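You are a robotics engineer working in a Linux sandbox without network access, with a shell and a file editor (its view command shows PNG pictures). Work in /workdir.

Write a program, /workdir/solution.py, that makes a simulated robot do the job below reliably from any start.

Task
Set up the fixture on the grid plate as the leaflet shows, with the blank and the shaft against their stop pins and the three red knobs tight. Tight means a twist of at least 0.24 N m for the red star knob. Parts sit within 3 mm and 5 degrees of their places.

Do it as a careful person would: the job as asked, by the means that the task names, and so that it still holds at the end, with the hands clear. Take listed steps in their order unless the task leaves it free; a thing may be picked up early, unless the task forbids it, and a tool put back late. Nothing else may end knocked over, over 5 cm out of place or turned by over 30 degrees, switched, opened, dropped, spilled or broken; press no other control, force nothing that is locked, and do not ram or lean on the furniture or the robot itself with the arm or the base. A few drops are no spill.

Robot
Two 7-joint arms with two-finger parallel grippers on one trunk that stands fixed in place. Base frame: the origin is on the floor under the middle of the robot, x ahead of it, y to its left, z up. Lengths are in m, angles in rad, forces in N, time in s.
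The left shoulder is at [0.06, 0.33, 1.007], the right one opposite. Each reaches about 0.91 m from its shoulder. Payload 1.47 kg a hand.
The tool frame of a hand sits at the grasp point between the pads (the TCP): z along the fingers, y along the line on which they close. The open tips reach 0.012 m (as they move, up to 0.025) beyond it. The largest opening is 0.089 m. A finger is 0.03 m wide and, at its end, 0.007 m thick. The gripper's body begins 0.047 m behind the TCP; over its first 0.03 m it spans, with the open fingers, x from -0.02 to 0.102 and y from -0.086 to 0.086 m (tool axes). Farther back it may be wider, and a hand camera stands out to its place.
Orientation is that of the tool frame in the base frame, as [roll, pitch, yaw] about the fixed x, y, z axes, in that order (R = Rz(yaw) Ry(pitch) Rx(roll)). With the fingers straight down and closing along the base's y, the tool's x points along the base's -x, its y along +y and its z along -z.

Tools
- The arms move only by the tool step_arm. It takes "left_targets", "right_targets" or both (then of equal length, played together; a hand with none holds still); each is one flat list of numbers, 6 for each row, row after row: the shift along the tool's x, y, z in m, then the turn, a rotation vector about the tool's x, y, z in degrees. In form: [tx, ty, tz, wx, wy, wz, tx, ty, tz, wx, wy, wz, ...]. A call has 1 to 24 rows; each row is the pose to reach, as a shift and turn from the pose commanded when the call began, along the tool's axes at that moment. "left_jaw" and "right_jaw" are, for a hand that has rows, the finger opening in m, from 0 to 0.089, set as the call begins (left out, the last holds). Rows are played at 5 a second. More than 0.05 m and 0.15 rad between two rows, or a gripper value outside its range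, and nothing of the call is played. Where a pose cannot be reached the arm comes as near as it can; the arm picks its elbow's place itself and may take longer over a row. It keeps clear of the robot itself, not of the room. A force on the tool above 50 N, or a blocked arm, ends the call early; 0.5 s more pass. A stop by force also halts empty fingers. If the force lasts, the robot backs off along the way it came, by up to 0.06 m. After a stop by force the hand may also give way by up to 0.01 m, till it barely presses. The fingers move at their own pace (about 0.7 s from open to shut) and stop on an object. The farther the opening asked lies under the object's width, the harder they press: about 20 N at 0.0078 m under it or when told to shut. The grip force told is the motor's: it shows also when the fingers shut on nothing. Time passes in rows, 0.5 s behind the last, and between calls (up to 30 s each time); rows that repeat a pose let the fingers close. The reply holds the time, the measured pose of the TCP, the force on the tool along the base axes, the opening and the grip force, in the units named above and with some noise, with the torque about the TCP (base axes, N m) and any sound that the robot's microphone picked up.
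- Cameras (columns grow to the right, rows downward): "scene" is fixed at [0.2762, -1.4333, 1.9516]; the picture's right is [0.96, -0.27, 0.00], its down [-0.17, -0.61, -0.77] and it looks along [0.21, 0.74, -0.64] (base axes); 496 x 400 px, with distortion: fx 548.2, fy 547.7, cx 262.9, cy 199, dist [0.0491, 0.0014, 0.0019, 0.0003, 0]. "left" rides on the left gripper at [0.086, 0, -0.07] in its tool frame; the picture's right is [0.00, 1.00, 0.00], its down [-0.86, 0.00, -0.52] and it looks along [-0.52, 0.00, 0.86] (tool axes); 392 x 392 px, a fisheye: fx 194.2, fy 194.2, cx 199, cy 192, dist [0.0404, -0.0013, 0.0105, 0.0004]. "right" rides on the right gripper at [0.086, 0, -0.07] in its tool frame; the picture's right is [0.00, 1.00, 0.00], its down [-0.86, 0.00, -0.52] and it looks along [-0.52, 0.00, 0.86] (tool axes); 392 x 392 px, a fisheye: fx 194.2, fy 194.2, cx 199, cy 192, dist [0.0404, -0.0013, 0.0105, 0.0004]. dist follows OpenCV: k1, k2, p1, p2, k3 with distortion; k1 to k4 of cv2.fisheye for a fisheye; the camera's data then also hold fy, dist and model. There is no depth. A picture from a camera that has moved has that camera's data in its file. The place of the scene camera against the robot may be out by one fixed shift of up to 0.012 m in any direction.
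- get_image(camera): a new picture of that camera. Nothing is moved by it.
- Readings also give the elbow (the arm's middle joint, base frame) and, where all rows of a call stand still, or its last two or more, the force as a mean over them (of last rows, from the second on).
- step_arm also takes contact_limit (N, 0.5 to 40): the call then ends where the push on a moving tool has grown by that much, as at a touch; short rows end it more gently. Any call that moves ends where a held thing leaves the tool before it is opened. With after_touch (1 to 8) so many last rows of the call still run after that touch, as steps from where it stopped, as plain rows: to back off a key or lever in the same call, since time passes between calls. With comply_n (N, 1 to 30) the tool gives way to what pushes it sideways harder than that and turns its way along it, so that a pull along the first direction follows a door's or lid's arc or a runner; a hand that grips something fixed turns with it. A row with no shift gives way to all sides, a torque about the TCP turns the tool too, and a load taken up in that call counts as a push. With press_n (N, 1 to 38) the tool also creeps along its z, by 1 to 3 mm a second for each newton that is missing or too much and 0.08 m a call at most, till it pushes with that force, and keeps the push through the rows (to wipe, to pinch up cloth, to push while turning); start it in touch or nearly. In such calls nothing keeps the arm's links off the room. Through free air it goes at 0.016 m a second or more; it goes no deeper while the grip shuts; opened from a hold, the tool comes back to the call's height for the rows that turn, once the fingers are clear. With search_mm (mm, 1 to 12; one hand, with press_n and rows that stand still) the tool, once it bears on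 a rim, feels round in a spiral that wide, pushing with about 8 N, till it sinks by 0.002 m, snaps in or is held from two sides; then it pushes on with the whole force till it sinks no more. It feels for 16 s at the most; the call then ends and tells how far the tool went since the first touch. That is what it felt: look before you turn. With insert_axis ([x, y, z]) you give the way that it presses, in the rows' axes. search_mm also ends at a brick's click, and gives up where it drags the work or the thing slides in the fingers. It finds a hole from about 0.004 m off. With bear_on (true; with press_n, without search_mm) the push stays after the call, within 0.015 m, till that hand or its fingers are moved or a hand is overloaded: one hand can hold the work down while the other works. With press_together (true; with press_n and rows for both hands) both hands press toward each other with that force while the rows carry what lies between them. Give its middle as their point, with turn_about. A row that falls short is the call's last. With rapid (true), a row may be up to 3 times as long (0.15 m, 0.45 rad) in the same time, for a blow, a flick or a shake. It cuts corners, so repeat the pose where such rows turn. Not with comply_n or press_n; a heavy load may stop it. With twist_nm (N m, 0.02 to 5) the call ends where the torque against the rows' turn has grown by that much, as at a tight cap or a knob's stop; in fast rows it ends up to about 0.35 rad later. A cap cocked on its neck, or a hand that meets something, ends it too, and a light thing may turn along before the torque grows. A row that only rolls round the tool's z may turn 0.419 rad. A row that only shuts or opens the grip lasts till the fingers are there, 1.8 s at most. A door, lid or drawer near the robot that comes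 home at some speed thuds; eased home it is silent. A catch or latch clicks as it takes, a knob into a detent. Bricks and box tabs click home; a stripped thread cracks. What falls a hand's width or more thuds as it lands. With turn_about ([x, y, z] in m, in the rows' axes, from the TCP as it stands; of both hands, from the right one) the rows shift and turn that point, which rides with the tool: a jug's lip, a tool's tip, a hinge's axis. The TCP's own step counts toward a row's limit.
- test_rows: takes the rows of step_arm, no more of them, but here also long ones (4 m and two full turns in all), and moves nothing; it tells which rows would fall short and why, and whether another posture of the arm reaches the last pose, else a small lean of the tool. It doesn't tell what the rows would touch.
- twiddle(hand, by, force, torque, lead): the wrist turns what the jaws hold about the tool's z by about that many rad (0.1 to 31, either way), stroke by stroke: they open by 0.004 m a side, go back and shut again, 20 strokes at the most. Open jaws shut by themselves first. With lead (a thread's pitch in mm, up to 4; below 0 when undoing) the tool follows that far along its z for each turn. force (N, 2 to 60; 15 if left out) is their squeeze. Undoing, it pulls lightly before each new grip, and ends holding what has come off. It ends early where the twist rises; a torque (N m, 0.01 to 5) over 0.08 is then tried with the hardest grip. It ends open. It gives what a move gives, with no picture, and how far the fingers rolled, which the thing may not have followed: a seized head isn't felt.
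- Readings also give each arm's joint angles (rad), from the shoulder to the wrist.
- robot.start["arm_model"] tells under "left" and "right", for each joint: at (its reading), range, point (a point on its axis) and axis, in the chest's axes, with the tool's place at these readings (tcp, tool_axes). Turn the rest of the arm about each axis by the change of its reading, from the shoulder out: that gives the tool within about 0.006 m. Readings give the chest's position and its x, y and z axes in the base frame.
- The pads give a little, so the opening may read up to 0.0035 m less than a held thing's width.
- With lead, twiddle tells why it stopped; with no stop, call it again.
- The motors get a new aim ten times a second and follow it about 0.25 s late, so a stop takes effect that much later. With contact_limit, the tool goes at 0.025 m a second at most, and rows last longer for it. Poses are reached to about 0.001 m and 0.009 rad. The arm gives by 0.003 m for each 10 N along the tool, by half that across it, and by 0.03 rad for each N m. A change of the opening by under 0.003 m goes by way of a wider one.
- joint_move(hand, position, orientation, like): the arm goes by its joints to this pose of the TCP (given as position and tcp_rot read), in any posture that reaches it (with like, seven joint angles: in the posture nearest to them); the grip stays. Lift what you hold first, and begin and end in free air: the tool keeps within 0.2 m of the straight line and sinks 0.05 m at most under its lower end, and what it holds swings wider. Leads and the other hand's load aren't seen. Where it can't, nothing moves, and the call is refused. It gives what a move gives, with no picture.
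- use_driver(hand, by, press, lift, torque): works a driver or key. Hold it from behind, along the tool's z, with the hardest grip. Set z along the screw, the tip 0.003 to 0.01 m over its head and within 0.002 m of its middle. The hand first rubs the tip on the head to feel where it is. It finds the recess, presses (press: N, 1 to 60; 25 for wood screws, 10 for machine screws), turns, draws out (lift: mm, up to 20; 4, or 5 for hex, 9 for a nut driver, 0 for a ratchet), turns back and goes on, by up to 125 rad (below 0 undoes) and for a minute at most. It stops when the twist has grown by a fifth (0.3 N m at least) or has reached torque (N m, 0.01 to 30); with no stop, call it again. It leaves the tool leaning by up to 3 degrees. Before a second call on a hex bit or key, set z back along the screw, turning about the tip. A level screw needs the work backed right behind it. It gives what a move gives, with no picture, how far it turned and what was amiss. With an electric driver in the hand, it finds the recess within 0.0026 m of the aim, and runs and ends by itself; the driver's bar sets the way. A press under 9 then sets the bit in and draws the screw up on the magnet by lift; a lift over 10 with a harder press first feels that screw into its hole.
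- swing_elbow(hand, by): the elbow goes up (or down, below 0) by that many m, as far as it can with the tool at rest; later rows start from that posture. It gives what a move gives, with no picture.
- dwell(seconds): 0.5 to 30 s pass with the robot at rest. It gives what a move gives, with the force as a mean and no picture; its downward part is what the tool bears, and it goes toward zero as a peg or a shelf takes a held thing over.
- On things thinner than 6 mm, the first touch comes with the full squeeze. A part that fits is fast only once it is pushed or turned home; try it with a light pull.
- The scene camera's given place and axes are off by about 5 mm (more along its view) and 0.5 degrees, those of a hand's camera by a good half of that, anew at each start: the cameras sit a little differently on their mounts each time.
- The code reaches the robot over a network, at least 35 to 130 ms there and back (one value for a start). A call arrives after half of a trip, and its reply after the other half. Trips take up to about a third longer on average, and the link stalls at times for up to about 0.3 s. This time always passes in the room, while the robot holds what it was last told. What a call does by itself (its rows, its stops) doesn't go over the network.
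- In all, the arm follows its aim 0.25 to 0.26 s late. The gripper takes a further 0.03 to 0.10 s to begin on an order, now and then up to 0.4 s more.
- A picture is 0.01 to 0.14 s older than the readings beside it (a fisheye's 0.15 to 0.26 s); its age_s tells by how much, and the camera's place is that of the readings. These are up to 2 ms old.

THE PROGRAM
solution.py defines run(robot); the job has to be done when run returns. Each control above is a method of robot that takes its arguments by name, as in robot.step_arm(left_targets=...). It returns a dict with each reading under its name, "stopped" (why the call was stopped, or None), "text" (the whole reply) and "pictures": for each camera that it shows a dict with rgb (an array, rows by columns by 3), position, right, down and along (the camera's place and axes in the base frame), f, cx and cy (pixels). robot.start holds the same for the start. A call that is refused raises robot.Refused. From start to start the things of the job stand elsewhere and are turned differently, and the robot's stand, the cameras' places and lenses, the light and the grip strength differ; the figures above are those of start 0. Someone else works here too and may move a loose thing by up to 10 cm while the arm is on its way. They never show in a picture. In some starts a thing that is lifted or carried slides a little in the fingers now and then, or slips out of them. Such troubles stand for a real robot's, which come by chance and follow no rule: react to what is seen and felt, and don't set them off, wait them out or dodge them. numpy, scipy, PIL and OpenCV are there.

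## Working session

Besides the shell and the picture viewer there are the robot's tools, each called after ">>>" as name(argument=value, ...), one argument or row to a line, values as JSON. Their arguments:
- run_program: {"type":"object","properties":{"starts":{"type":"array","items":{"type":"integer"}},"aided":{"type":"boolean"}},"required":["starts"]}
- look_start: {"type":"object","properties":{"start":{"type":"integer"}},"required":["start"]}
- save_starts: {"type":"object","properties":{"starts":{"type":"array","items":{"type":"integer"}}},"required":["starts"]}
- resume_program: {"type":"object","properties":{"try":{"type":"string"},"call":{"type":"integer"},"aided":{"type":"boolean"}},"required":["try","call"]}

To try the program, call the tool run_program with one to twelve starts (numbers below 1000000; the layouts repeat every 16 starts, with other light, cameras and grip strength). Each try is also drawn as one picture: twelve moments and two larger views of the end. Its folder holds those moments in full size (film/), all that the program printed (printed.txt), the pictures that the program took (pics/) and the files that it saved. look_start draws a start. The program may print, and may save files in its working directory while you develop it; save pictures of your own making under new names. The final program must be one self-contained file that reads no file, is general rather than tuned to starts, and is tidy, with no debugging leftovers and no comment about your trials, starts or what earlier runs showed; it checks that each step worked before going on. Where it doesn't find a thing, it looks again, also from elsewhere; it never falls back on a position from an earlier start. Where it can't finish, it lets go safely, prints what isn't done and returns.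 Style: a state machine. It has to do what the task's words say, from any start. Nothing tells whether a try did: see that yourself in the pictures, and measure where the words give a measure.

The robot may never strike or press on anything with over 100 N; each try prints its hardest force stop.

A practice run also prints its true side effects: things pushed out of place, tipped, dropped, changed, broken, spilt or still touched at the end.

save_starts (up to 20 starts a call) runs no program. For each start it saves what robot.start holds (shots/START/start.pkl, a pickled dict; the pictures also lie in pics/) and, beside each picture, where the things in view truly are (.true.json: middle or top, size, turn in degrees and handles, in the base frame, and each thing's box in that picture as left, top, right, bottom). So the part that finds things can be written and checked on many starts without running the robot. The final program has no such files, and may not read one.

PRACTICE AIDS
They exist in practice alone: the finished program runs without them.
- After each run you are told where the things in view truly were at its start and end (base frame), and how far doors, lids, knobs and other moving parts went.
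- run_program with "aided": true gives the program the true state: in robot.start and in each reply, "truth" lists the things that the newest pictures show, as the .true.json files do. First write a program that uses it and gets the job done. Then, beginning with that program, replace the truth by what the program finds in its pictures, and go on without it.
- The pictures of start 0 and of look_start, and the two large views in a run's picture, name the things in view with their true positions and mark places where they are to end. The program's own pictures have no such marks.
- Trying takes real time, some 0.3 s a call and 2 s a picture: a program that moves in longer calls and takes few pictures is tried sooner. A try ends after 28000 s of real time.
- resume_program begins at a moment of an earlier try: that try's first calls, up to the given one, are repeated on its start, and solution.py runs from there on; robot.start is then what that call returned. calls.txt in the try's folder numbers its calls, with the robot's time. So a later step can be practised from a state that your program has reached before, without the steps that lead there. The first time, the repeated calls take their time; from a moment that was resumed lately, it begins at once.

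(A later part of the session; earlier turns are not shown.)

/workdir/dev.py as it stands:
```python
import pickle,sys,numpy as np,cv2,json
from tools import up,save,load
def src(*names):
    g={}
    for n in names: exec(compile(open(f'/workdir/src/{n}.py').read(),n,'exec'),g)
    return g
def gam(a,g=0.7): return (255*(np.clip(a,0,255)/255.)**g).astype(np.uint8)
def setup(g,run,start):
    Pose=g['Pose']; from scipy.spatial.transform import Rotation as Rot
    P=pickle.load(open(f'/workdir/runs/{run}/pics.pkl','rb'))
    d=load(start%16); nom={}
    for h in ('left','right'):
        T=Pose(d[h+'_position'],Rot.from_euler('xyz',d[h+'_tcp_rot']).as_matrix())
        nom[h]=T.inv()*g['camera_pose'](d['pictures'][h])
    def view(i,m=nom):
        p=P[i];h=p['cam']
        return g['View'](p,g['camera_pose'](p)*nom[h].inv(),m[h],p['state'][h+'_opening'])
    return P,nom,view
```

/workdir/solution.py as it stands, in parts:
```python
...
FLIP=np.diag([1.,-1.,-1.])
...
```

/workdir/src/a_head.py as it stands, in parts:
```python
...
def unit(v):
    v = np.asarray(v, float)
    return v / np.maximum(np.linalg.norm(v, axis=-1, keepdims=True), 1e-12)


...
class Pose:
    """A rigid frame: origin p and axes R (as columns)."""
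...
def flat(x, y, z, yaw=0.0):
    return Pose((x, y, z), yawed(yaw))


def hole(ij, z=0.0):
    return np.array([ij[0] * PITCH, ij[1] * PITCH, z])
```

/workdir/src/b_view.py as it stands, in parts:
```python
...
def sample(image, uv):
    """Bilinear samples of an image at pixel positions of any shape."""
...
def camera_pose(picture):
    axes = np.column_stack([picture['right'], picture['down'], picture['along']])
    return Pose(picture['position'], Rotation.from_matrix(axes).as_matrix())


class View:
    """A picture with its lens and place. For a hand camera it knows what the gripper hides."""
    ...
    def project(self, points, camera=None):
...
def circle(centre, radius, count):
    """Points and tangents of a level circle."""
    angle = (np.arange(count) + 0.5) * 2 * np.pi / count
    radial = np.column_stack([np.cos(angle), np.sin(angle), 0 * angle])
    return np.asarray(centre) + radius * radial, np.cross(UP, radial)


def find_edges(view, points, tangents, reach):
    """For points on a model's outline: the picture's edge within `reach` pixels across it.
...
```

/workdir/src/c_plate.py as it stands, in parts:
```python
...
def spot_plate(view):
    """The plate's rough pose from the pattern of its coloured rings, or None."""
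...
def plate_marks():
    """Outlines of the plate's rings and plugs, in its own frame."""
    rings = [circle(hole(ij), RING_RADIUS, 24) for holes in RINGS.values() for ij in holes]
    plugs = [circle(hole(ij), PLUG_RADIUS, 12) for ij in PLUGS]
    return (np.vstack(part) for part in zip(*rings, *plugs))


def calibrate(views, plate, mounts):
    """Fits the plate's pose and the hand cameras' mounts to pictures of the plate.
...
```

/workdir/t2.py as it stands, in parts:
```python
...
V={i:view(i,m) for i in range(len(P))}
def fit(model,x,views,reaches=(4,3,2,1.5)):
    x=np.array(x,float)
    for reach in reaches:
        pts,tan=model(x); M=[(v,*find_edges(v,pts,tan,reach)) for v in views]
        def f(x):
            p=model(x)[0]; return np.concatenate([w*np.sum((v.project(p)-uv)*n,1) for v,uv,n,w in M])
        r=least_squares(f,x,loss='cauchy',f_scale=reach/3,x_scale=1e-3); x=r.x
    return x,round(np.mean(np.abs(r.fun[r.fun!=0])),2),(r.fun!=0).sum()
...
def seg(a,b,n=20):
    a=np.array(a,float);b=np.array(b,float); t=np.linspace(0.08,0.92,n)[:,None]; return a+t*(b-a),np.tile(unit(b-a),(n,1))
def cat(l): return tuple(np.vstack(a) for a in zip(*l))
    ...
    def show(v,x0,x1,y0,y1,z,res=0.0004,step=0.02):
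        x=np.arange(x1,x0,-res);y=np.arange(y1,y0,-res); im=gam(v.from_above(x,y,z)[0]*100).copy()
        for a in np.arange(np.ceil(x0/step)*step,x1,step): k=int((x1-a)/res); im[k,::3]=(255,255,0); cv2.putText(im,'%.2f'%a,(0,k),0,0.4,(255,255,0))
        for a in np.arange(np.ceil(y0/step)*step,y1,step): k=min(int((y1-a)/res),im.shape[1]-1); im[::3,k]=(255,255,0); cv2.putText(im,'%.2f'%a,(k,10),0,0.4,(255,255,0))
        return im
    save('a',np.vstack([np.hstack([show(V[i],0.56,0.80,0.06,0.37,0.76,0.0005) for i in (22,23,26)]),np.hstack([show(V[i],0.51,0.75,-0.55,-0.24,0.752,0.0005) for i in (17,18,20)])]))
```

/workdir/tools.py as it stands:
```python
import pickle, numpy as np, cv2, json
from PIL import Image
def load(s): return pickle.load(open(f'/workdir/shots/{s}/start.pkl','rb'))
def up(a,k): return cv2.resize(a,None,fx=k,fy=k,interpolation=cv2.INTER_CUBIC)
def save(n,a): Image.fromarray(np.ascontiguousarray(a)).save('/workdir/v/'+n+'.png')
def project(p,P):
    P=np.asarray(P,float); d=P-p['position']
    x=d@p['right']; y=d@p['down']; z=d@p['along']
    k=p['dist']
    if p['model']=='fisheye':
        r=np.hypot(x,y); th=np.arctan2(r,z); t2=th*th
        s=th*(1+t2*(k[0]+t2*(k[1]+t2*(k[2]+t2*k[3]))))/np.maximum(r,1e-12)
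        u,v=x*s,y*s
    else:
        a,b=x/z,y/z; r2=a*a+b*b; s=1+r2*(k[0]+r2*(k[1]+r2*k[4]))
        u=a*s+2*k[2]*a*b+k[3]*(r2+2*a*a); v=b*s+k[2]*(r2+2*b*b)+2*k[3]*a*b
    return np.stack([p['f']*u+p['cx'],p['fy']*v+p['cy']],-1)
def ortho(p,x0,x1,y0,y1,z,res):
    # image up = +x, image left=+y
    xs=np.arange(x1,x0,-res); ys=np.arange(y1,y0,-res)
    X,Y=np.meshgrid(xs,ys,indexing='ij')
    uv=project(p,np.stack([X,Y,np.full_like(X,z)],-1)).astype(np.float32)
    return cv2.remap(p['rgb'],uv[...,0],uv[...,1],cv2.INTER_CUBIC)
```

View /workdir/v/a.png

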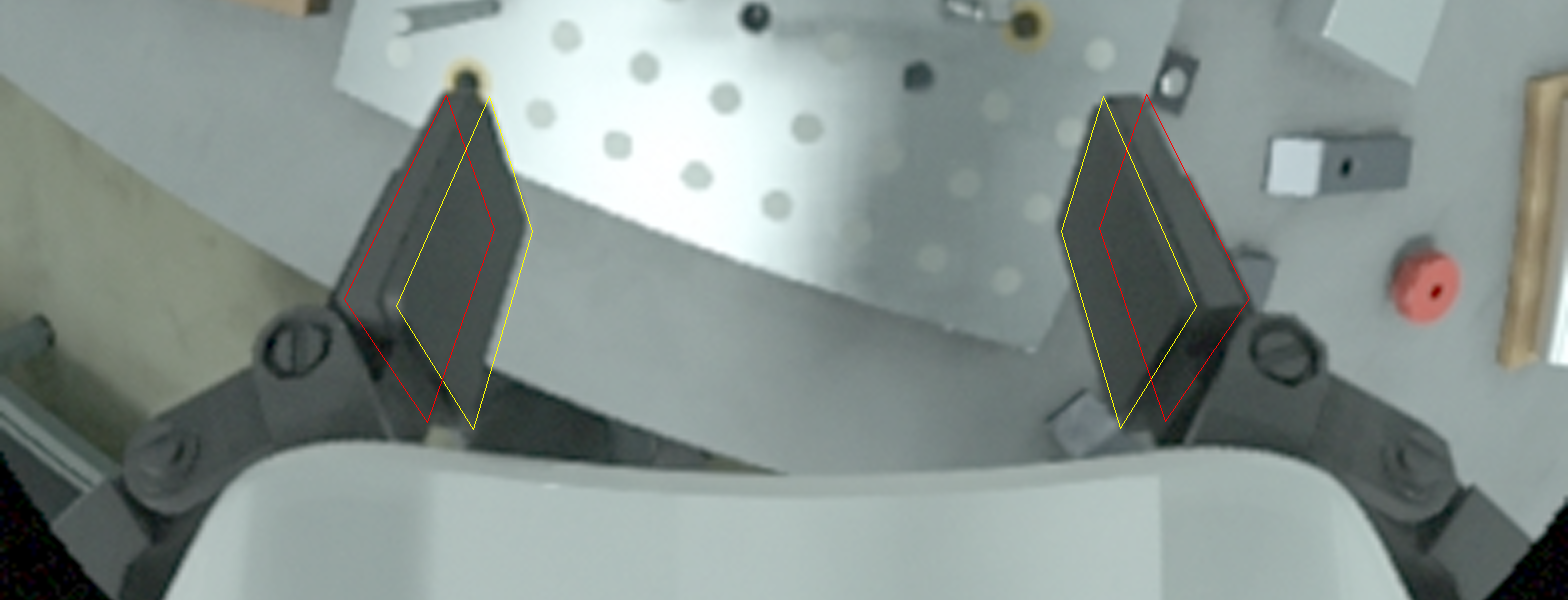

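```bash
cd /workdir; sed -i 's/        return im$/        return im[:480,:620]/' t2.py; python3 t2.py >/dev/null
```

```text
(no output)
```

View /workdir/v/a.png

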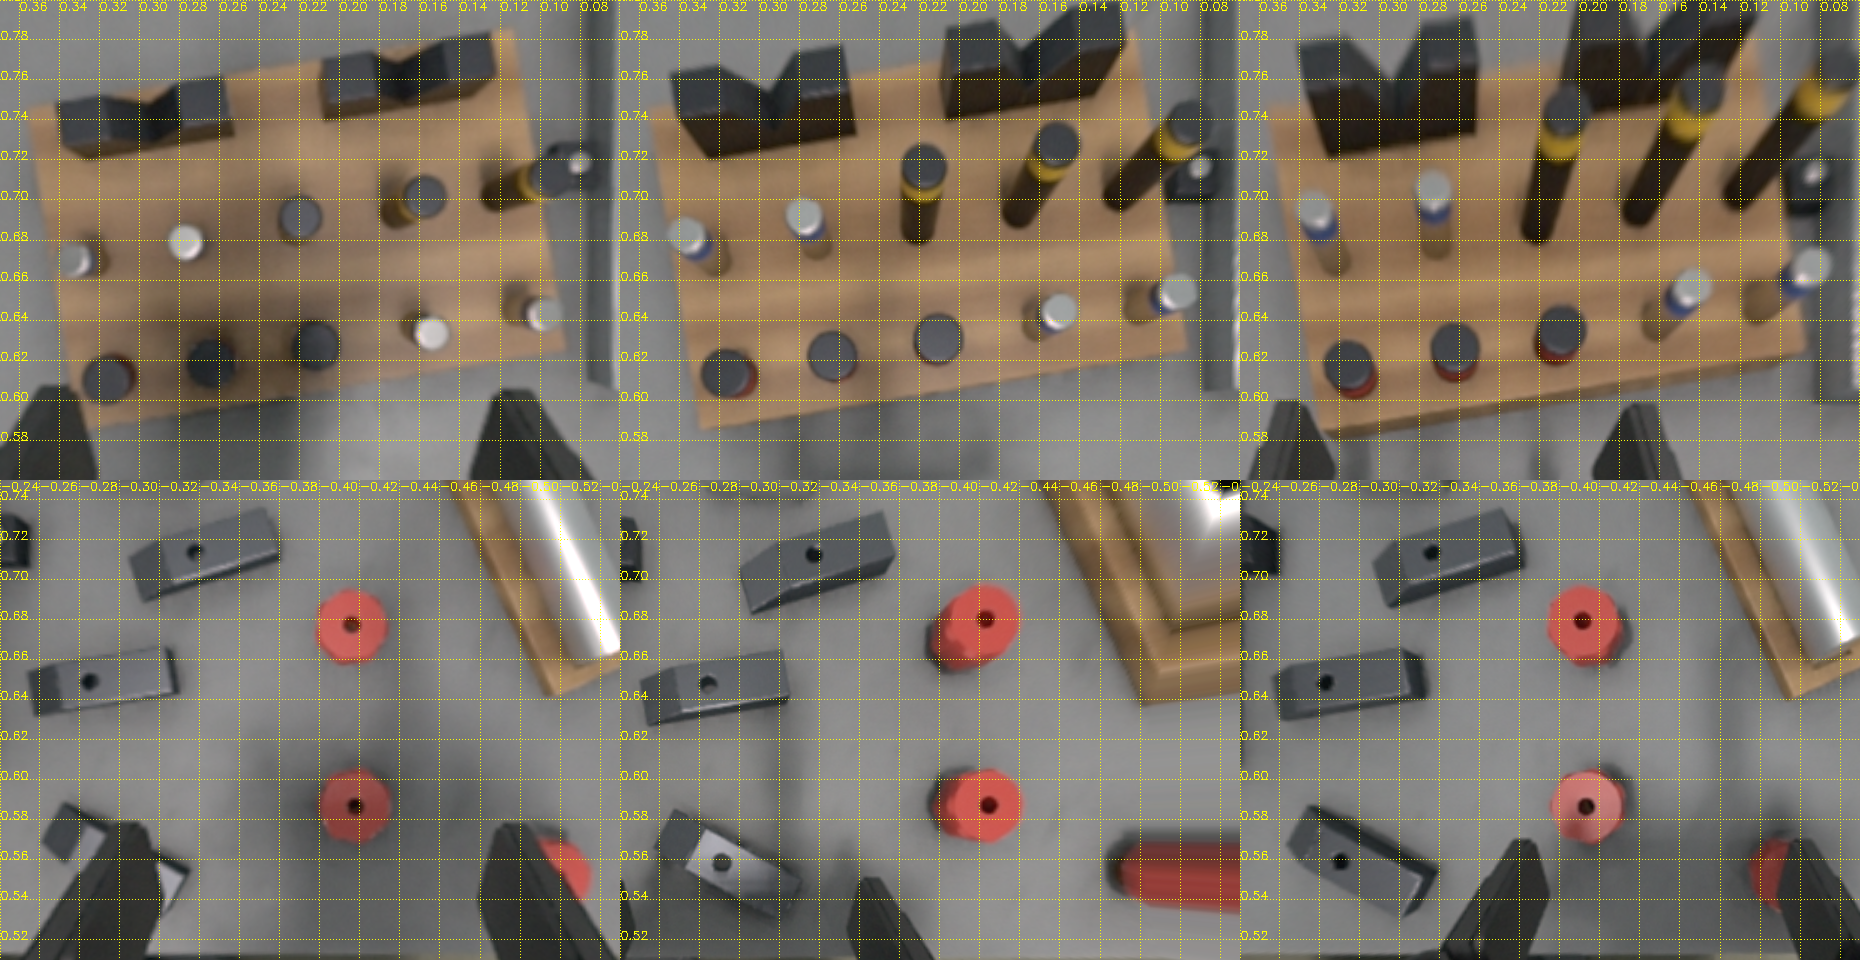

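```bash
cd /workdir; cat > t3.py <<'EOF'
from t2 import *
R=[V[i] for i in range(22,28)]
rk=fit(rect,[.6845,.224,.758,-.080,.25,.16],R[:4]); print('rack',rk)
Tr=flat(*rk[0][:2],0.74,rk[0][3]*1000)
for c in ((0.6204, 0.2628),(0.6284, 0.2125),(0.6772, 0.2721),(0.6366, 0.1623),(0.6862, 0.2214),(0.6939, 0.1719),(0.735, 0.2912),(.755,.1732)): print(Tr.inv()([*c,0.74]))
L=[V[i] for i in (17,18,19,20,21)]
for c in ((0.647,-0.285),(0.558,-0.29),(0.712,-0.337)): print('strap hole',fit(disc,[*c,.752,.0045],L))
for c in ((0.586,-0.416),(0.676,-0.414)): print('knob hole',fit(disc,[*c,.762,.004],L,(6,4,3,2,1.5)),fit(disc,[*c,.758,.0175],L,(6,4,3,2,1.5)))
def strap(x):
    T=flat(x[0],x[1],.74,x[2]*1000); w=.012; a,b,hn=x[3],x[4],x[5]; H=x[7]; e=x[6]
    l=[seg([e,-w,H],[e,w,H]),seg([b,w,H],[e,w,H]),seg([b,-w,H],[e,-w,H]),seg([b,-w,H],[b,w,H]),seg([a,-w,hn],[a,w,hn]),circle([0,0,H],x[8],30),seg([a,w,hn],[b,w,H]),seg([a,-w,hn],[b,-w,H])]
    p,t=cat(l); return T(p),t@T.R.T
for c in ((0.648,-0.285,-.081),(0.558,-0.29,-.118)): print('strap',fit(strap,[*c,-.032,-.014,.005,.044,.012,.0045],L))
def vee(x):
    T=flat(x[0],x[1],0,x[2]*1000); w=.01; H=x[3]; a=x[4]; d=x[5]; l=[]
    for s in (-1,1):
        l+=[seg([s*.038,-w,H],[s*.038,w,H]),seg([s*a,-w,H],[s*a,w,H]),seg([s*a,w,H],[s*.038,w,H]),seg([s*a,-w,H],[s*.038,-w,H]),seg([s*a,w,H],[0,w,d]),seg([s*a,-w,H],[0,-w,d])]
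    p,t=cat(l); return T(p),t@T.R.T
for c in ((.735,.291),(.755,.173)): print('vee',fit(vee,[*c,-.080,.788,.016,.772],R))
ims=[]
for i in (1,2,5,6,19):
    v=V[i]
    for ij in STUDS if i<19 else STUDS[1:2]:
        c=plate(hole(ij)); d=c-v.camera.p; d[2]=0; s=np.cross(UP,unit(d))
        Z,S=np.meshgrid(np.arange(.1,-.005,-.0002),np.arange(-.012,.012,.0002),indexing='ij')
        im=gam(sample(v.rgb,v.project(c+Z[...,None]*UP+S[...,None]*s))*100).copy()
        for z in range(0,100,10): im[500-z*5,::4]=(255,255,0); cv2.putText(im,str(z),(0,500-z*5),0,.4,(255,255,0))
        ims.append(im)
save('a',np.hstack(ims))
EOF
python3 t3.py
```

```text
rack (array([ 0.6858,  0.2219,  0.7594, -0.0806,  0.2473,  0.1637]), np.float64(0.29), np.int64(268))
[-0.051  -0.0578  0.    ]
[-0.0001 -0.0581  0.    ]
[-0.0509 -0.0003  0.    ]
[ 0.0508 -0.0583  0.    ]
[0.0006 0.0003 0.    ]
[ 0.0507 -0.0002  0.    ]
[-0.0603  0.0599  0.    ]
[0.0594 0.0603 0.    ]
strap hole (array([ 0.6483, -0.2846,  0.7529,  0.0034]), np.float64(0.47), np.int64(188))
strap hole (array([ 0.5591, -0.2915,  0.7526,  0.0041]), np.float64(0.48), np.int64(154))
strap hole (array([ 0.7132, -0.3368,  0.7525,  0.0034]), np.float64(0.48), np.int64(192))
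knob hole (array([ 0.5875, -0.4165,  0.7618,  0.0038]), np.float64(0.53), np.int64(200)) (array([ 0.5874, -0.4161,  0.7619,  0.0163]), np.float64(0.59), np.int64(188))
knob hole (array([ 0.6742, -0.4145,  0.7622,  0.0037]), np.float64(0.44), np.int64(200)) (array([ 0.6741, -0.4144,  0.7603,  0.0175]), np.float64(0.58), np.int64(188))
strap (array([ 0.648 , -0.2844, -0.0806, -0.0346, -0.0158,  0.0053,  0.0441,
        0.0122,  0.0038]), np.float64(0.5), np.int64(786))
strap (array([ 0.5594, -0.2918, -0.1178, -0.0364, -0.0155,  0.004 ,  0.0404,
        0.0129,  0.004 ]), np.float64(0.47), np.int64(705))
vee (array([ 0.7353,  0.291 , -0.0808,  0.7869,  0.0161,  0.7707]), np.float64(0.33), np.int64(1417))
vee (array([ 0.7549,  0.1723, -0.0807,  0.7867,  0.016 ,  0.7703]), np.float64(0.35), np.int64(1405))
```

View /workdir/v/a.png

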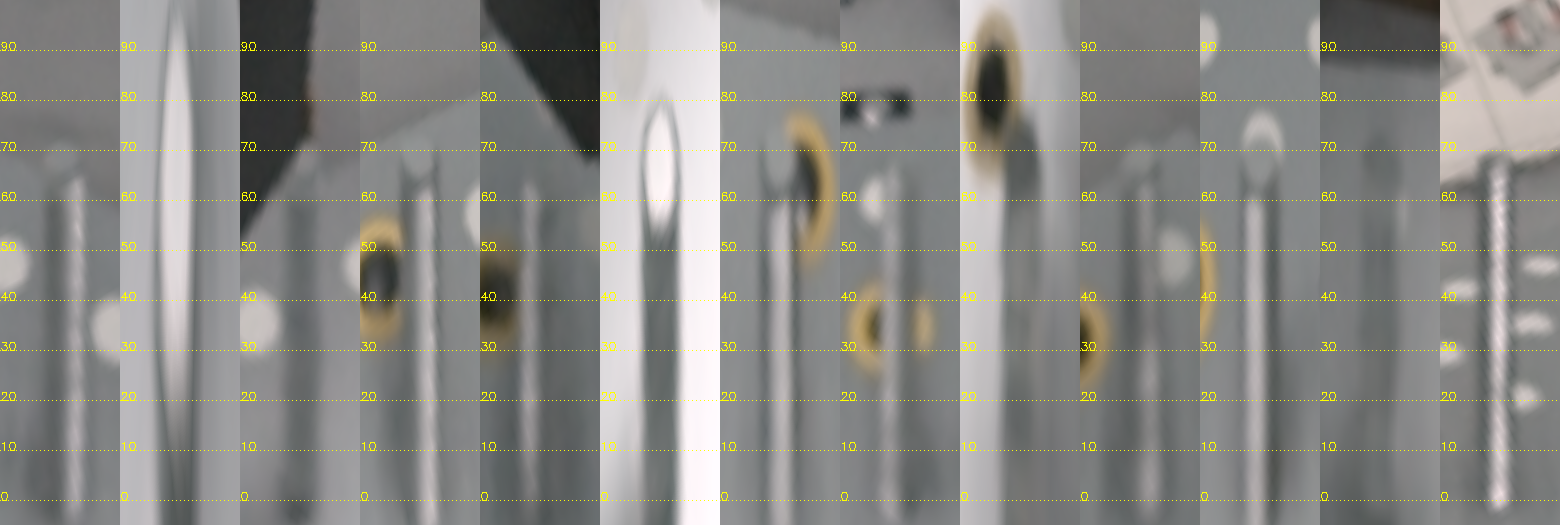

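```bash
cd /workdir
cat > src/e_arm.py <<'EOF'


# ---------------------------------------------------------------- the arms

class Trouble(Exception):
    """A step did not go as meant."""


def lean(yaw, tilt, roll=0.0):
    """Tool axes with the fingers tilted from straight down toward the heading yaw (degrees).

    The hand camera is then on the far, raised side.
    """
    return Rotation.from_euler('ZYX', [yaw, -tilt, roll], degrees=True).as_matrix() @ FLIP


def lean_of(R):
    yaw, pitch, roll = Rotation.from_matrix(R @ FLIP).as_euler('ZYX', degrees=True)
    return np.array([yaw, -pitch, roll])


def angle_between(a, b):
    return np.degrees(Rotation.from_matrix(a.R @ b.R.T).magnitude())


class Arm:
    """One arm with its gripper and camera."""

    def __init__(self, robot, name):
        self.robot, self.name = robot, name
        self.side = 1 if name == 'left' else -1
        self.reading = robot.start
        self.aim = self.pose
        self.shoulder = np.array(robot.start['chest position']) + robot.start['arm_model'][name]['point'][0]
        self.given_mount = self.pose.inv() * camera_pose(robot.start['pictures'][name])
        self.mount = self.given_mount

    def read(self, what):
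        return self.reading[f'{self.name}_{what}']

    @property
    def pose(self):
        return Pose(self.read('position'), Rotation.from_euler('xyz', self.read('tcp_rot')).as_matrix())

    @property
    def opening(self):
        return self.read('opening')

    @property
    def force(self):
        return np.array(self.read('wrist_force'))

    @property
    def torque(self):
        return np.array(self.read('ft_torque'))

    def play(self, poses, jaw=None, **options):
        """One step_arm call through the poses. Returns why it was stopped, or None."""
        back = self.aim.inv()
        rows = [back * pose for pose in poses]
        call = {f'{self.name}_targets': [float(v) for row in rows for v in
                                         (*row.p, *Rotation.from_matrix(row.R).as_rotvec(degrees=True))]}
        if jaw is not None:
            call[f'{self.name}_jaw'] = float(np.clip(jaw, 0, 0.089))
        self.reading = self.robot.step_arm(**call, **options)
        stopped = self.reading['stopped']
        astray = np.linalg.norm(self.pose.p - poses[-1].p) > 0.006 or angle_between(self.pose, poses[-1]) > 3
        self.aim = self.pose if stopped or astray or 'press_n' in options else poses[-1]
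        return stopped or ('fell short' if astray and 'press_n' not in options else None)

    def path(self, goals, step):
        """Rows along straight lines through the goals, easing in and out of each."""
        poses, start = [], self.aim
        for goal in goals:
            a, b = lean_of(start.R), lean_of(goal.R)
            size = max(np.linalg.norm(goal.p - start.p) / step, np.linalg.norm(b - a) / 7.5, 1e-6)
            count = int(np.ceil(size)) + (size > 1.5)
            shares = np.ones(count)
            if size > 1.5:
                shares[[0, -1]] = 0.5
            poses += [Pose(start.p + t * (goal.p - start.p), lean(*(a + t * (b - a))))
                      for t in np.cumsum(shares) / shares.sum()]
            start = goal
        return poses

    def follow(self, goals, step=0.045, jaw=None, rest=1, **options):
        """Moves through the goals. Returns why it was stopped, or None."""
        poses = self.path(goals, step)
        poses += poses[-1:] * rest
        for first in range(0, len(poses), 24):
            stopped = self.play(poses[first:first + 24], jaw, **options)
            if stopped:
                return stopped
        return None

    def go(self, *goals, **options):
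        """Moves through free air."""
        stopped = self.follow(goals, **options)
        if stopped:
            raise Trouble(f'{self.name} arm: {stopped}')

    def unfold(self, goal):
        """Goes by the joints into the elbow-up posture with the wrist in the middle of its range."""
        self.reading = self.robot.joint_move(hand=self.name, position=[float(v) for v in goal.p],
                                             orientation=[float(v) for v in Rotation.from_matrix(goal.R).as_euler('xyz')],
                                             like=[0.0, 0.2, 0.0, 1.7, 0.0, 1.0, 0.0])
        self.aim = self.pose if self.reading['stopped'] else goal

    def wait(self, seconds=0.5):
        self.reading = self.robot.dwell(seconds=seconds)

    def look(self):
        picture = self.robot.get_image(camera=self.name)['pictures'][self.name]
        return View(picture, camera_pose(picture) * self.given_mount.inv(), self.mount, self.opening)
EOF
cat > src/x_debug.py <<'EOF'


import pickle
np.set_printoptions(precision=4, suppress=True, linewidth=200)
class Spy:
    """dev only: logs calls, keeps pictures"""
    def __init__(s, robot):
        s.r = robot; s.start = robot.start; s.Refused = robot.Refused; s.last = robot.start; s.n = 0; s.f = open('pics.pkl', 'wb'); s.np = 0; s.tag = ''; s.truth = robot.start.get('truth')
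    def __getattr__(s, name):
        fn = getattr(s.r, name)
        def call(**kw):
            r = fn(**kw); s.n += 1
            if name == 'get_image':
                h = kw['camera']; p = dict(r['pictures'][h]); p.update(cam=h, tag=s.tag, n=s.n, truth=r.get('truth'), state={k: v for k, v in s.last.items() if k not in ('pictures', 'text', 'truth', 'arm_model')})
                s.truth = r.get('truth'); pickle.dump(p, s.f); s.f.flush(); print(f'  #{s.n} pic {s.np} {h}'); s.np += 1
                return r
            s.last = r
            h = kw.get('hand') or ('left' if 'left_targets' in kw else 'right' if 'right_targets' in kw else getattr(s, 'h', 'right')); s.h = h
            if h + '_position' not in r: print(f'  #{s.n}', name, r['text']); return r
            R = Rotation.from_euler('xyz', r[h + '_tcp_rot']).as_matrix()
            opt = {k: (np.round(v, 4).tolist() if not isinstance(v, str) else v) for k, v in kw.items() if not k.endswith('targets') and k not in ('hand', 'like', 'position', 'orientation')}
            extra = [l for l in r['text'].split('\n') if not l.startswith(('t:', 'left_', 'right_', 'chest', 'left joints', 'right joints')) and l != r['stopped']]
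            print(f"  #{s.n} {r['t']} {name[:4]} {h[0]} n{len(kw.get(h + '_targets', [])) // 6} {r[h + '_position']} {np.round(lean_of(R), 1).tolist()} F{r[h + '_wrist_force']} T{r[h + '_ft_torque']} o{r[h + '_opening']} g{r[h + '_grasp_force']} q4={r[h + '_joint angles'][3]}", opt or '', r['stopped'] or '', extra or '')
            return r
        return call
EOF
cat > build.py <<'EOF'
import sys,glob,os
# usage: build.py [experiment.py]   (final: build.py --final)
parts=sorted(p for p in glob.glob('/workdir/src/*.py') if not os.path.basename(p).startswith('x_'))
text=''.join(open(p).read() for p in parts)
if '--final' not in sys.argv:
    text+=open('/workdir/src/x_debug.py').read()
    for a in sys.argv[1:]: text+='\n'+open(a).read()
open('/workdir/solution.py','w').write(text); compile(text,'solution.py','exec'); print(len(text.split('\n')),'lines')
EOF
cat > e0.py <<'EOF'
def prep(robot,hands=('right','left')):
    A={h:Arm(robot,h) for h in ('left','right')}
    for a in A.values(): a.unfold(Pose([0.62,0.4*a.side,0.98],lean(0,25)))
    V={}
    for h,views in (('right',[([0.68,-0.10,0.92],20,30),([0.66,-0.08,0.90],-40,10),([0.66,-0.10,0.90],80,10),([0.70,-0.10,0.88],20,45)]),
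                    ('left',[([0.68,-0.03,0.92],-25,30),([0.65,-0.01,0.90],30,15),([0.65,-0.01,0.90],-85,15),([0.70,-0.03,0.88],-25,45)])):
        if h not in hands: continue
        a=A[h]; V[h]=[]
        for p,y,t in views: a.go(Pose(p,lean(y,t)),rest=4); V[h].append(a.look())
        a.go(Pose([0.62,0.0,0.98],lean(0,25)),Pose([0.62,0.4*a.side,0.98],lean(0,25)))
    plate,m,e=calibrate(V,spot_plate(V[hands[0]][0]),{h:A[h].mount for h in V})
    print('plate',plate.p,plate.yaw,e)
    for h in m: A[h].mount=m[h]; print(h,m[h].p,Rotation.from_matrix(m[h].R).as_rotvec())
    return A,plate
EOF
cat > e1.py <<'EOF'
def run(robot):
    robot=Spy(robot); A,plate=prep(robot); a=A['right']
    c=plate(hole((-2,3)))
    a.go(Pose(c+[0,-0.05,0.12],lean(0,0)),rest=0,jaw=0.03)
    for i in range(6): a.wait()
    a.look()
    def probe(dx,dy):
        p=c+[-dx,dy,0]
        a.go(Pose(p+[0,0,0.10],lean(0,0)))
        s=a.follow([Pose(p+[0,0,0.028],lean(0,0))],contact_limit=3,rest=0)
        q=a.pose.inv()(c+[0,0,0.068]); print('PROBE',dx,dy,q*1000,s)
        a.go(Pose(p+[0,0,0.10],lean(0,0)))
    for dy in (0.003,0.0085,0.011,0.014,0.018,0.024,0.032): probe(0,-(0.015+0.004+dy))
    probe(-0.0205,-0.019); probe(-0.0225,-0.03)
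    p=plate(hole((-2,0)))+[0.015,0.015,0]
    a.go(Pose(p+[0,0,0.1],lean(0,0)),Pose(p+[0,0,0.035],lean(0,0)))
    a.follow([Pose(p+[0,0,0.015],lean(0,0))],contact_limit=3,rest=0); print(a.reading['text']); a.wait(); a.look()
    a.go(Pose(p+[0,0,0.05],lean(0,0)),Pose(p+[0,0,0.04],lean(0,30)))
    a.follow([Pose(p+[0,0,0.015],lean(0,30))],contact_limit=3,rest=0); a.wait()
    a.go(Pose(p+[0,0,0.1],lean(0,30)))
EOF
python3 build.py e0.py e1.py
```

```text
462 lines
```

>>> run_program(
  starts=[4],
)

```text
start 4: the program ran to its end; ended at 113 s after 63 calls; force stops 0; side effects: none; picture: runs/006_start4/film.png
truly, at the start (base frame, m): red-banded rest pad middle [0.611, 0.314, 0.76], turned -80.0 degrees; red-banded rest pad middle [0.619, 0.263, 0.76], turned -80.0 degrees; red-banded rest pad middle [0.628, 0.213, 0.76], turned -80.0 degrees; blue-banded stop pin middle [0.636, 0.163, 0.768], turned -80.0 degrees; blue-banded stop pin middle [0.645, 0.113, 0.768], turned -80.0 degrees; blue-banded stop pin middle [0.668, 0.323, 0.768], turned -80.0 degrees; blue-banded stop pin middle [0.676, 0.273, 0.768], turned -80.0 degrees; yellow-banded heel post middle [0.685, 0.223, 0.778], turned -80.0 degrees; yellow-banded heel post middle [0.693, 0.172, 0.778], turned -80.0 degrees; yellow-banded heel post middle [0.702, 0.122, 0.778], turned -80.0 degrees; black vee block middle [0.734, 0.292, 0.768], turned -80.0 degrees; black vee block middle [0.754, 0.174, 0.768], turned -80.0 degrees; square aluminium blank middle [0.804, -0.312, 0.758], turned -94.0 degrees; turned aluminium shaft middle [0.724, -0.506, 0.763], turned -65.0 degrees; steel strap clamp middle [0.558, -0.293, 0.746], turned -118.0 degrees; steel strap clamp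 middle [0.648, -0.286, 0.746], turned -81.0 degrees
truly, at the end (base frame, m): red-banded rest pad middle [0.611, 0.314, 0.76], turned -80.0 degrees; red-banded rest pad middle [0.619, 0.263, 0.76], turned -80.0 degrees; red-banded rest pad middle [0.628, 0.213, 0.76], turned -80.0 degrees; blue-banded stop pin middle [0.636, 0.163, 0.768], turned -80.0 degrees; blue-banded stop pin middle [0.645, 0.113, 0.768], turned -80.0 degrees; blue-banded stop pin middle [0.668, 0.323, 0.768], turned -80.0 degrees; blue-banded stop pin middle [0.676, 0.273, 0.768], turned -80.0 degrees; yellow-banded heel post middle [0.685, 0.223, 0.778], turned -80.0 degrees; yellow-banded heel post middle [0.693, 0.172, 0.778], turned -80.0 degrees; yellow-banded heel post middle [0.702, 0.122, 0.778], turned -80.0 degrees; black vee block middle [0.734, 0.292, 0.768], turned -80.0 degrees; black vee block middle [0.754, 0.174, 0.768], turned -80.0 degrees; square aluminium blank middle [0.804, -0.312, 0.758], turned -94.0 degrees; turned aluminium shaft middle [0.724, -0.506, 0.763], turned -65.0 degrees; steel strap clamp middle [0.558, -0.293, 0.746], turned -118.0 degrees; steel strap clamp middle [0.648, -0.286, 0.746], turned -81.0 degrees
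.06] o0.0298 g0.0 q4=0.969 {'contact_limit': 3}  
PROBE -0.0225 -0.03 [-22.2966 -29.6347 -41.4051] None
  #55 102.8 step r n4 [0.6833, -0.0196, 0.861] [0.0, -0.1, -0.3] F[0.4, -0.7, 0.2] T[-0.02, 0.03, -0.03] o0.0298 g0.0 q4=0.878   
  #56 104.4 step r n5 [0.6751, -0.0662, 0.7958] [0.0, -0.1, -0.4] F[1.3, 0.1, 0.9] T[-0.01, -0.01, -0.02] o0.0298 g0.0 q4=1.201   
  #57 105.8 step r n1 [0.676, -0.0661, 0.7872] [-0.0, -0.1, -0.3] F[-0.6, 0.0, 0.5] T[-0.02, -0.01, -0.05] o0.0298 g0.0 q4=1.199 {'contact_limit': 3} stopped in row 1 (right hand): the force on the tool changed by as much as was asked; the commanded pose now lies on the row's line, as far along as the tool got 
t: 105.8
left_position: [0.6196, 0.4002, 0.9799]
left_tcp_rot: [-3.138, -0.44, -0.002]
left_wrist_force: [0.4, 0.1, -0.7]
left_ft_torque: [-0.02, -0.03, -0.01]
left_opening: 0.0889
left_grasp_force: 0.0
left_joint angles: [0.555, 0.049, -0.698, 2.122, 0.166, 0.552, -0.258]
left_elbow: [0.1233, 0.3296, 1.2965]
right_position: [0.676, -0.0661, 0.7872]
right_tcp_rot: [3.137, 0.002, 0.0]
right_wrist_force: [-0.6, 0.0, 0.5]
right_ft_torque: [-0.02, -0.01, -0.05]
right_opening: 0.0298
right_grasp_force: 0.0
right_joint angles: [0.742, 0.984, -0.55, 1.199, 0.506, 1.094, 0.164]
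right_elbow: [0.2777, -0.1695, 1.1309]
right joints allow a turn about the tool's z of: [2.967, -3.665]
chest position: [0.0, -0.0, 1.007]
chest axes: [[1.0, 0.0, 0.0], [0.0, 1.0, 0.0], [0.0, 0.0, 1.0]]
stopped in row 1 (right hand): the force on the tool changed by as much as was asked; the commanded pose now lies on the row's line, as far along as the tool got
  #58 107.0 dwel r n0 [0.6759, -0.066, 0.7872] [-0.0, -0.1, -0.3] F[-0.3, 0.1, -0.4] T[-0.01, -0.01, 0.0] o0.0298 g0.0 q4=1.199 {'seconds': 0.5}  
  #59 pic 9 right
  #60 109.2 step r n7 [0.6741, -0.0642, 0.8019] [-0.3, 30.0, 0.1] F[0.5, 0.3, 0.2] T[-0.03, 0.05, 0.02] o0.0298 g0.1 q4=1.806   
  #61 110.7 step r n1 [0.6749, -0.0643, 0.7912] [-0.3, 30.0, 0.1] F[-0.2, -0.5, 1.7] T[0.02, -0.01, -0.03] o0.0298 g0.1 q4=1.799 {'contact_limit': 3} stopped in row 1 (right hand): the force on the tool changed by as much as was asked; the commanded pose now lies on the row's line, as far along as the tool got 
  #62 111.8 dwel r n0 [0.6738, -0.0649, 0.791] [-0.3, 30.0, 0.1] F[-0.4, 0.4, 1.0] T[-0.05, 0.02, 0.0] o0.0298 g0.0 q4=1.805 {'seconds': 0.5}  
  #63 113.2 step r n4 [0.6747, -0.0661, 0.8625] [0.2, 30.0, 0.1] F[-0.5, 0.8, -0.2] T[-0.02, 0.0, 0.01] o0.0298 g0.0 q4=1.815
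```

```bash
cd /workdir; grep -A9 "^plate" runs/006_start4/printed.txt | cut -c1-200; grep "PROBE" runs/006_start4/printed.txt | cut -c1-110; grep "dwel" runs/006_start4/printed.txt | cut -c1-150;  grep "contact_limit" runs/006_start4/printed.txt | cut -c1-150
cat >> dev.py <<'EOF'
def pics(run):
    import glob
    f=open(glob.glob(f'/workdir/runs/{run}*/pics.pkl')[0],'rb'); P=[]
    while True:
        try: P.append(pickle.load(f))
        except EOFError: return P
def setup2(g,run,start):
    Pose=g['Pose']; from scipy.spatial.transform import Rotation as Rot
    P=pics(run); nom={}
    for h in ('left','right'):
        M=[]
        for s in range(16):
            d=load(s); T=Pose(d[h+'_position'],Rot.from_euler('xyz',d[h+'_tcp_rot']).as_matrix()); M.append(T.inv()*g['camera_pose'](d['pictures'][h]))
        nom[h]=Pose(np.mean([m.p for m in M],0),Rot.from_matrix([m.R for m in M]).mean().as_matrix())
    def view(i,m=nom):
        p=P[i];h=p['cam']
        return g['View'](p,g['camera_pose'](p)*nom[h].inv(),m[h],p['state'][h+'_opening'])
    return P,nom,view
EOF
cat > t1.py <<'EOF'
from dev import *
g=src('a_head','b_view','c_plate'); globals().update(g)
np.set_printoptions(precision=4,suppress=True)
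P,nom,view=setup2(g,sys.argv[1],4)
for h in nom: print(nom[h].p,nom[h].R[:,2],nom[h].R[:,0])
for p in P[:10]:
    h=p['cam'];T=camera_pose(p)*nom[h].inv(); print((T.p-p['state'][h+'_position'])*1000, np.degrees(Rotation.from_matrix(T.R@Rotation.from_euler('xyz',p['state'][h+'_tcp_rot']).as_matrix().T).as_rotvec()),p['age_s'])
V={'right':[view(i) for i in range(4)],'left':[view(i) for i in range(4,8)]}
pl=spot_plate(V['right'][0])
for hs in (('right',),('left',),('right','left')):
    q,m,e=calibrate({h:V[h] for h in hs},pl,nom); print(q.p,q.yaw,e)
    for h in hs: dm=nom[h].inv()*m[h]; print('  ',h,dm.p*1000,np.degrees(Rotation.from_matrix(dm.R).as_rotvec()))
pts,tan=plate_marks()
for v in V['right']+V['left']+[view(8,m),view(9,m)]:
        f,n,w=find_edges(v,q(pts),tan@q.R.T,1.5); r=np.sum((f-v.project(q(pts)))*n,1); k=w>0.3
        sol=np.linalg.lstsq(np.c_[n[k],np.arange(len(w))[k]<240,np.arange(len(w))[k]>=240],r[k],rcond=None)[0]
        print(k.sum(),sol,np.median(abs(r[k])))
EOF
python3 t1.py 006
```

```text
plate [ 0.7206 -0.0806  0.7619] -0.14258953357252252 0.15877641861969505
right [ 0.0863  0.0003 -0.0718] [-0.429  -0.4293  1.5241]
left [ 0.0858 -0.0014 -0.0657] [-0.428  -0.426   1.5311]
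  #21 50.2 step r n10 [0.6607, -0.04, 0.8817] [0.1, -0.2, -0.1] F[-1.1, 0.4, -0.2] T[-0.01, -0.02, 0.0] o0.0298 g0.1 q4=1.122 {'right_jaw': 0.03}  
  #22 51.4 dwel r n0 [0.6606, -0.0402, 0.8819] [0.1, -0.1, -0.1] F[0.7, 0.3, -0.4] T[-0.01, 0.02, -0.02] o0.0298 g0.0 q4=1.124 {'seconds': 0.5}  
  #23 52.5 dwel r n0 [0.6606, -0.0402, 0.8819] [0.1, -0.1, -0.1] F[0.3, 0.9, 0.8] T[0.03, 0.0, -0.04] o0.0298 g0.1 q4=1.124 {'seconds': 0.5}  
  #24 53.6 dwel r n0 [0.6606, -0.0402, 0.8819] [0.1, -0.1, -0.1] F[0.0, -0.2, -0.2] T[0.0, 0.0, 0.0] o0.0298 g0.0 q4=1.124 {'seconds': 0.5}  
  #25 54.8 dwel r n0 [0.6606, -0.0402, 0.8819] [0.1, -0.1, -0.1] F[-0.5, 0.1, 0.0] T[0.04, -0.01, 0.0] o0.0298 g0.1 q4=1.124 {'seconds': 0.5}  
  #26 55.9 dwel r n0 [0.6606, -0.0402, 0.8819] [0.1, -0.1, -0.1] F[0.2, -0.7, 0.0] T[0.03, 0.02, -0.01] o0.0298 g0.0 q4=1.124 {'seconds': 0.5}  
  #27 57.0 dwel r n0 [0.6606, -0.0402, 0.8819] [0.1, -0.1, -0.1] F[0.6, -0.1, 0.2] T[-0.02, 0.03, -0.01] o0.0298 g0.1 q4=1.124 {'seconds': 0.5}  
PROBE 0 -0.022 [ -0.2204 -21.3072  25.5834] stopped in row 1 (right hand): the force on the tool changed by as
PROBE 0 -0.0275 [  0.2772 -27.876   17.7997] stopped in row 2 (right hand): the force on the tool changed by a
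PROBE 0 -0.03 [  0.0808 -30.5041  17.5268] stopped in row 2 (right hand): the force on the tool changed by as 
PROBE 0 -0.033 [ -0.2519 -32.6245 -15.8667] stopped in row 3 (right hand): the force on the tool changed by as
PROBE 0 -0.037 [  0.0124 -36.6935 -20.2152] stopped in row 3 (right hand): the force on the tool changed by as
PROBE 0 -0.043 [ -0.502  -43.8655 -27.741 ] stopped in row 3 (right hand): the force on the tool changed by as
PROBE 0 -0.051000000000000004 [ -0.0805 -50.7129 -32.2992] stopped in row 3 (right hand): the force on the too
PROBE -0.0205 -0.019 [-19.9964 -19.2354 -41.2515] None
PROBE -0.0225 -0.03 [-22.2966 -29.6347 -41.4051] None
  #22 51.4 dwel r n0 [0.6606, -0.0402, 0.8819] [0.1, -0.1, -0.1] F[0.7, 0.3, -0.4] T[-0.01, 0.02, -0.02] o0.0298 g0.0 q4=1.124 {'seconds': 0.5}  
  #23 52.5 dwel r n0 [0.6606, -0.0402, 0.8819] [0.1, -0.1, -0.1] F[0.3, 0.9, 0.8] T[0.03, 0.0, -0.04] o0.0298 g0.1 q4=1.124 {'seconds': 0.5}  
  #24 53.6 dwel r n0 [0.6606, -0.0402, 0.8819] [0.1, -0.1, -0.1] F[0.0, -0.2, -0.2] T[0.0, 0.0, 0.0] o0.0298 g0.0 q4=1.124 {'seconds': 0.5}  
  #25 54.8 dwel r n0 [0.6606, -0.0402, 0.8819] [0.1, -0.1, -0.1] F[-0.5, 0.1, 0.0] T[0.04, -0.01, 0.0] o0.0298 g0.1 q4=1.124 {'seconds': 0.5}  
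  #26 55.9 dwel r n0 [0.6606, -0.0402, 0.8819] [0.1, -0.1, -0.1] F[0.2, -0.7, 0.0] T[0.03, 0.02, -0.01] o0.0298 g0.0 q4=1.124 {'seconds': 0.5}  
  #27 57.0 dwel r n0 [0.6606, -0.0402, 0.8819] [0.1, -0.1, -0.1] F[0.6, -0.1, 0.2] T[-0.02, 0.03, -0.01] o0.0298 g0.1 q4=1.124 {'seconds': 0.5}  
  #58 107.0 dwel r n0 [0.6759, -0.066, 0.7872] [-0.0, -0.1, -0.3] F[-0.3, 0.1, -0.4] T[-0.01, -0.01, 0.0] o0.0298 g0.0 q4=1.199 {'seconds': 0.5}  
  #62 111.8 dwel r n0 [0.6738, -0.0649, 0.791] [-0.3, 30.0, 0.1] F[-0.4, 0.4, 1.0] T[-0.05, 0.02, 0.0] o0.0298 g0.0 q4=1.805 {'seconds': 0.5}  
  #30 59.5 step r n3 [0.6611, -0.0117, 0.8555] [0.1, -0.1, -0.1] F[-0.1, 0.4, 0.3] T[-0.04, 0.01, 0.0] o0.0298 g0.0 q4=1.051 {'contact_limit': 3} stop
  #33 63.2 step r n3 [0.6606, -0.0183, 0.8477] [0.1, -0.1, -0.0] F[0.2, -0.1, 0.7] T[0.02, 0.0, -0.01] o0.0298 g0.1 q4=1.094 {'contact_limit': 3} stop
  #36 67.0 step r n3 [0.6605, -0.021, 0.8473] [-0.3, 0.2, 0.2] F[0.3, 1.1, 1.4] T[0.04, 0.01, -0.01] o0.0298 g0.0 q4=1.119 {'contact_limit': 3} stoppe
  #39 72.0 step r n3 [0.6612, -0.023, 0.8139] [0.2, 0.1, 0.2] F[0.8, -0.5, 0.3] T[0.01, -0.02, -0.02] o0.0298 g0.1 q4=1.152 {'contact_limit': 3} stopp
  #42 77.5 step r n3 [0.6607, -0.0272, 0.8098] [-0.1, -0.0, -0.2] F[-0.2, -0.3, 0.5] T[0.03, 0.0, -0.01] o0.0298 g0.0 q4=1.166 {'contact_limit': 3} st
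  #45 83.3 step r n3 [0.6612, -0.0344, 0.8023] [-0.1, -0.0, -0.2] F[-0.4, -0.7, -1.0] T[0.01, 0.01, 0.02] o0.0298 g0.0 q4=1.192 {'contact_limit': 3} s
  #48 89.5 step r n3 [0.661, -0.0409, 0.7972] [0.1, 0.1, 0.4] F[0.4, -1.2, 1.3] T[0.04, 0.0, -0.01] o0.0298 g0.1 q4=1.232 {'contact_limit': 3} stopped
  #51 95.3 step r n3 [0.6807, -0.0099, 0.7887] [0.0, -0.1, -0.3] F[0.0, 0.1, 0.1] T[0.03, 0.01, 0.0] o0.0298 g0.1 q4=0.939 {'contact_limit': 3}  
  #54 101.3 step r n3 [0.683, -0.0203, 0.7886] [0.0, -0.1, -0.3] F[0.5, -0.5, 0.3] T[0.01, -0.01, -0.06] o0.0298 g0.0 q4=0.969 {'contact_limit': 3}  
  #57 105.8 step r n1 [0.676, -0.0661, 0.7872] [-0.0, -0.1, -0.3] F[-0.6, 0.0, 0.5] T[-0.02, -0.01, -0.05] o0.0298 g0.0 q4=1.199 {'contact_limit': 3} 
  #61 110.7 step r n1 [0.6749, -0.0643, 0.7912] [-0.3, 30.0, 0.1] F[-0.2, -0.5, 1.7] T[0.02, -0.01, -0.03] o0.0298 g0.1 q4=1.799 {'contact_limit': 3} 
[ 0.0864 -0.0003 -0.0697] [-0.517 -0.     0.856] [-0.0001  1.     -0.    ]
[ 0.0865 -0.0002 -0.0697] [-0.517   0.0003  0.856 ] [-0.      1.     -0.0004]
[-0.1482 -0.5326 -0.5052] [-0.0524 -0.1309 -0.0383] 0.228
[-0.1934 -0.6705 -0.1205] [ 0.0146 -0.1076 -0.0346] 0.252
[ 0.1407 -0.9764  0.1169] [-0.015  -0.0975 -0.1497] 0.257
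[-0.4901 -0.6153 -0.1908] [ 0.0172 -0.1473 -0.1353] 0.238
[ 0.4978 -0.2508 -0.3648] [ 0.0182 -0.0572 -0.1076] 0.186
[ 0.5324 -0.5753 -0.3718] [-0.0437 -0.1166 -0.0349] 0.203
[0.4446 0.0575 0.07  ] [-0.033  -0.1032 -0.0302] 0.208
[ 0.3696 -0.5308 -0.0602] [-0.0877 -0.1479 -0.0694] 0.202
[-0.1156 -0.5377 -0.0732] [-0.023  -0.1141 -0.0855] 0.237
[ 0.0324 -0.5029 -0.2319] [-0.078 -0.154 -0.044] 0.229
[ 0.7203 -0.0805  0.7617] 0.06424747215283882 0.11765902236390832
   right [ 0.8437  0.9442 -1.7774] [-0.193   0.1133 -0.4429]
[ 0.7209 -0.0805  0.7621] -0.10845537962343448 0.12780401336334163
   left [-1.6405 -1.6516  3.0468] [0.1193 0.1771 0.0802]
[ 0.7206 -0.0806  0.7619] -0.14073183000675968 0.1588545483933764
   right [ 0.9944  1.226  -1.982 ] [-0.0949  0.0929 -0.2746]
   left [-1.2117 -1.7866  3.2347] [0.0477 0.118  0.1381]
649 [-0.077  -0.0819  0.0861  0.0753] 0.15207584202290766
632 [ 0.321  -0.0663 -0.1061 -0.0325] 0.26623012870550783
713 [-0.0734 -0.0278 -0.0576 -0.0129] 0.11932402104138576
554 [-0.1456  0.1728 -0.014  -0.0047] 0.19298234581946877
633 [-0.1167 -0.0714  0.1459  0.0244] 0.15628795325756606
665 [ 0.2404 -0.0289  0.0646 -0.0679] 0.19011850655077753
647 [-0.1231  0.1941  0.0647 -0.0666] 0.18900041282177704
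598 [-0.0597 -0.112  -0.0106 -0.0684] 0.14575860649348665
701 [ 0.2141  0.2951 -0.0787 -0.047 ] 0.25544796884062543
487 [ 0.3583  0.6973 -0.1503 -0.1764] 0.5049823466688383
```

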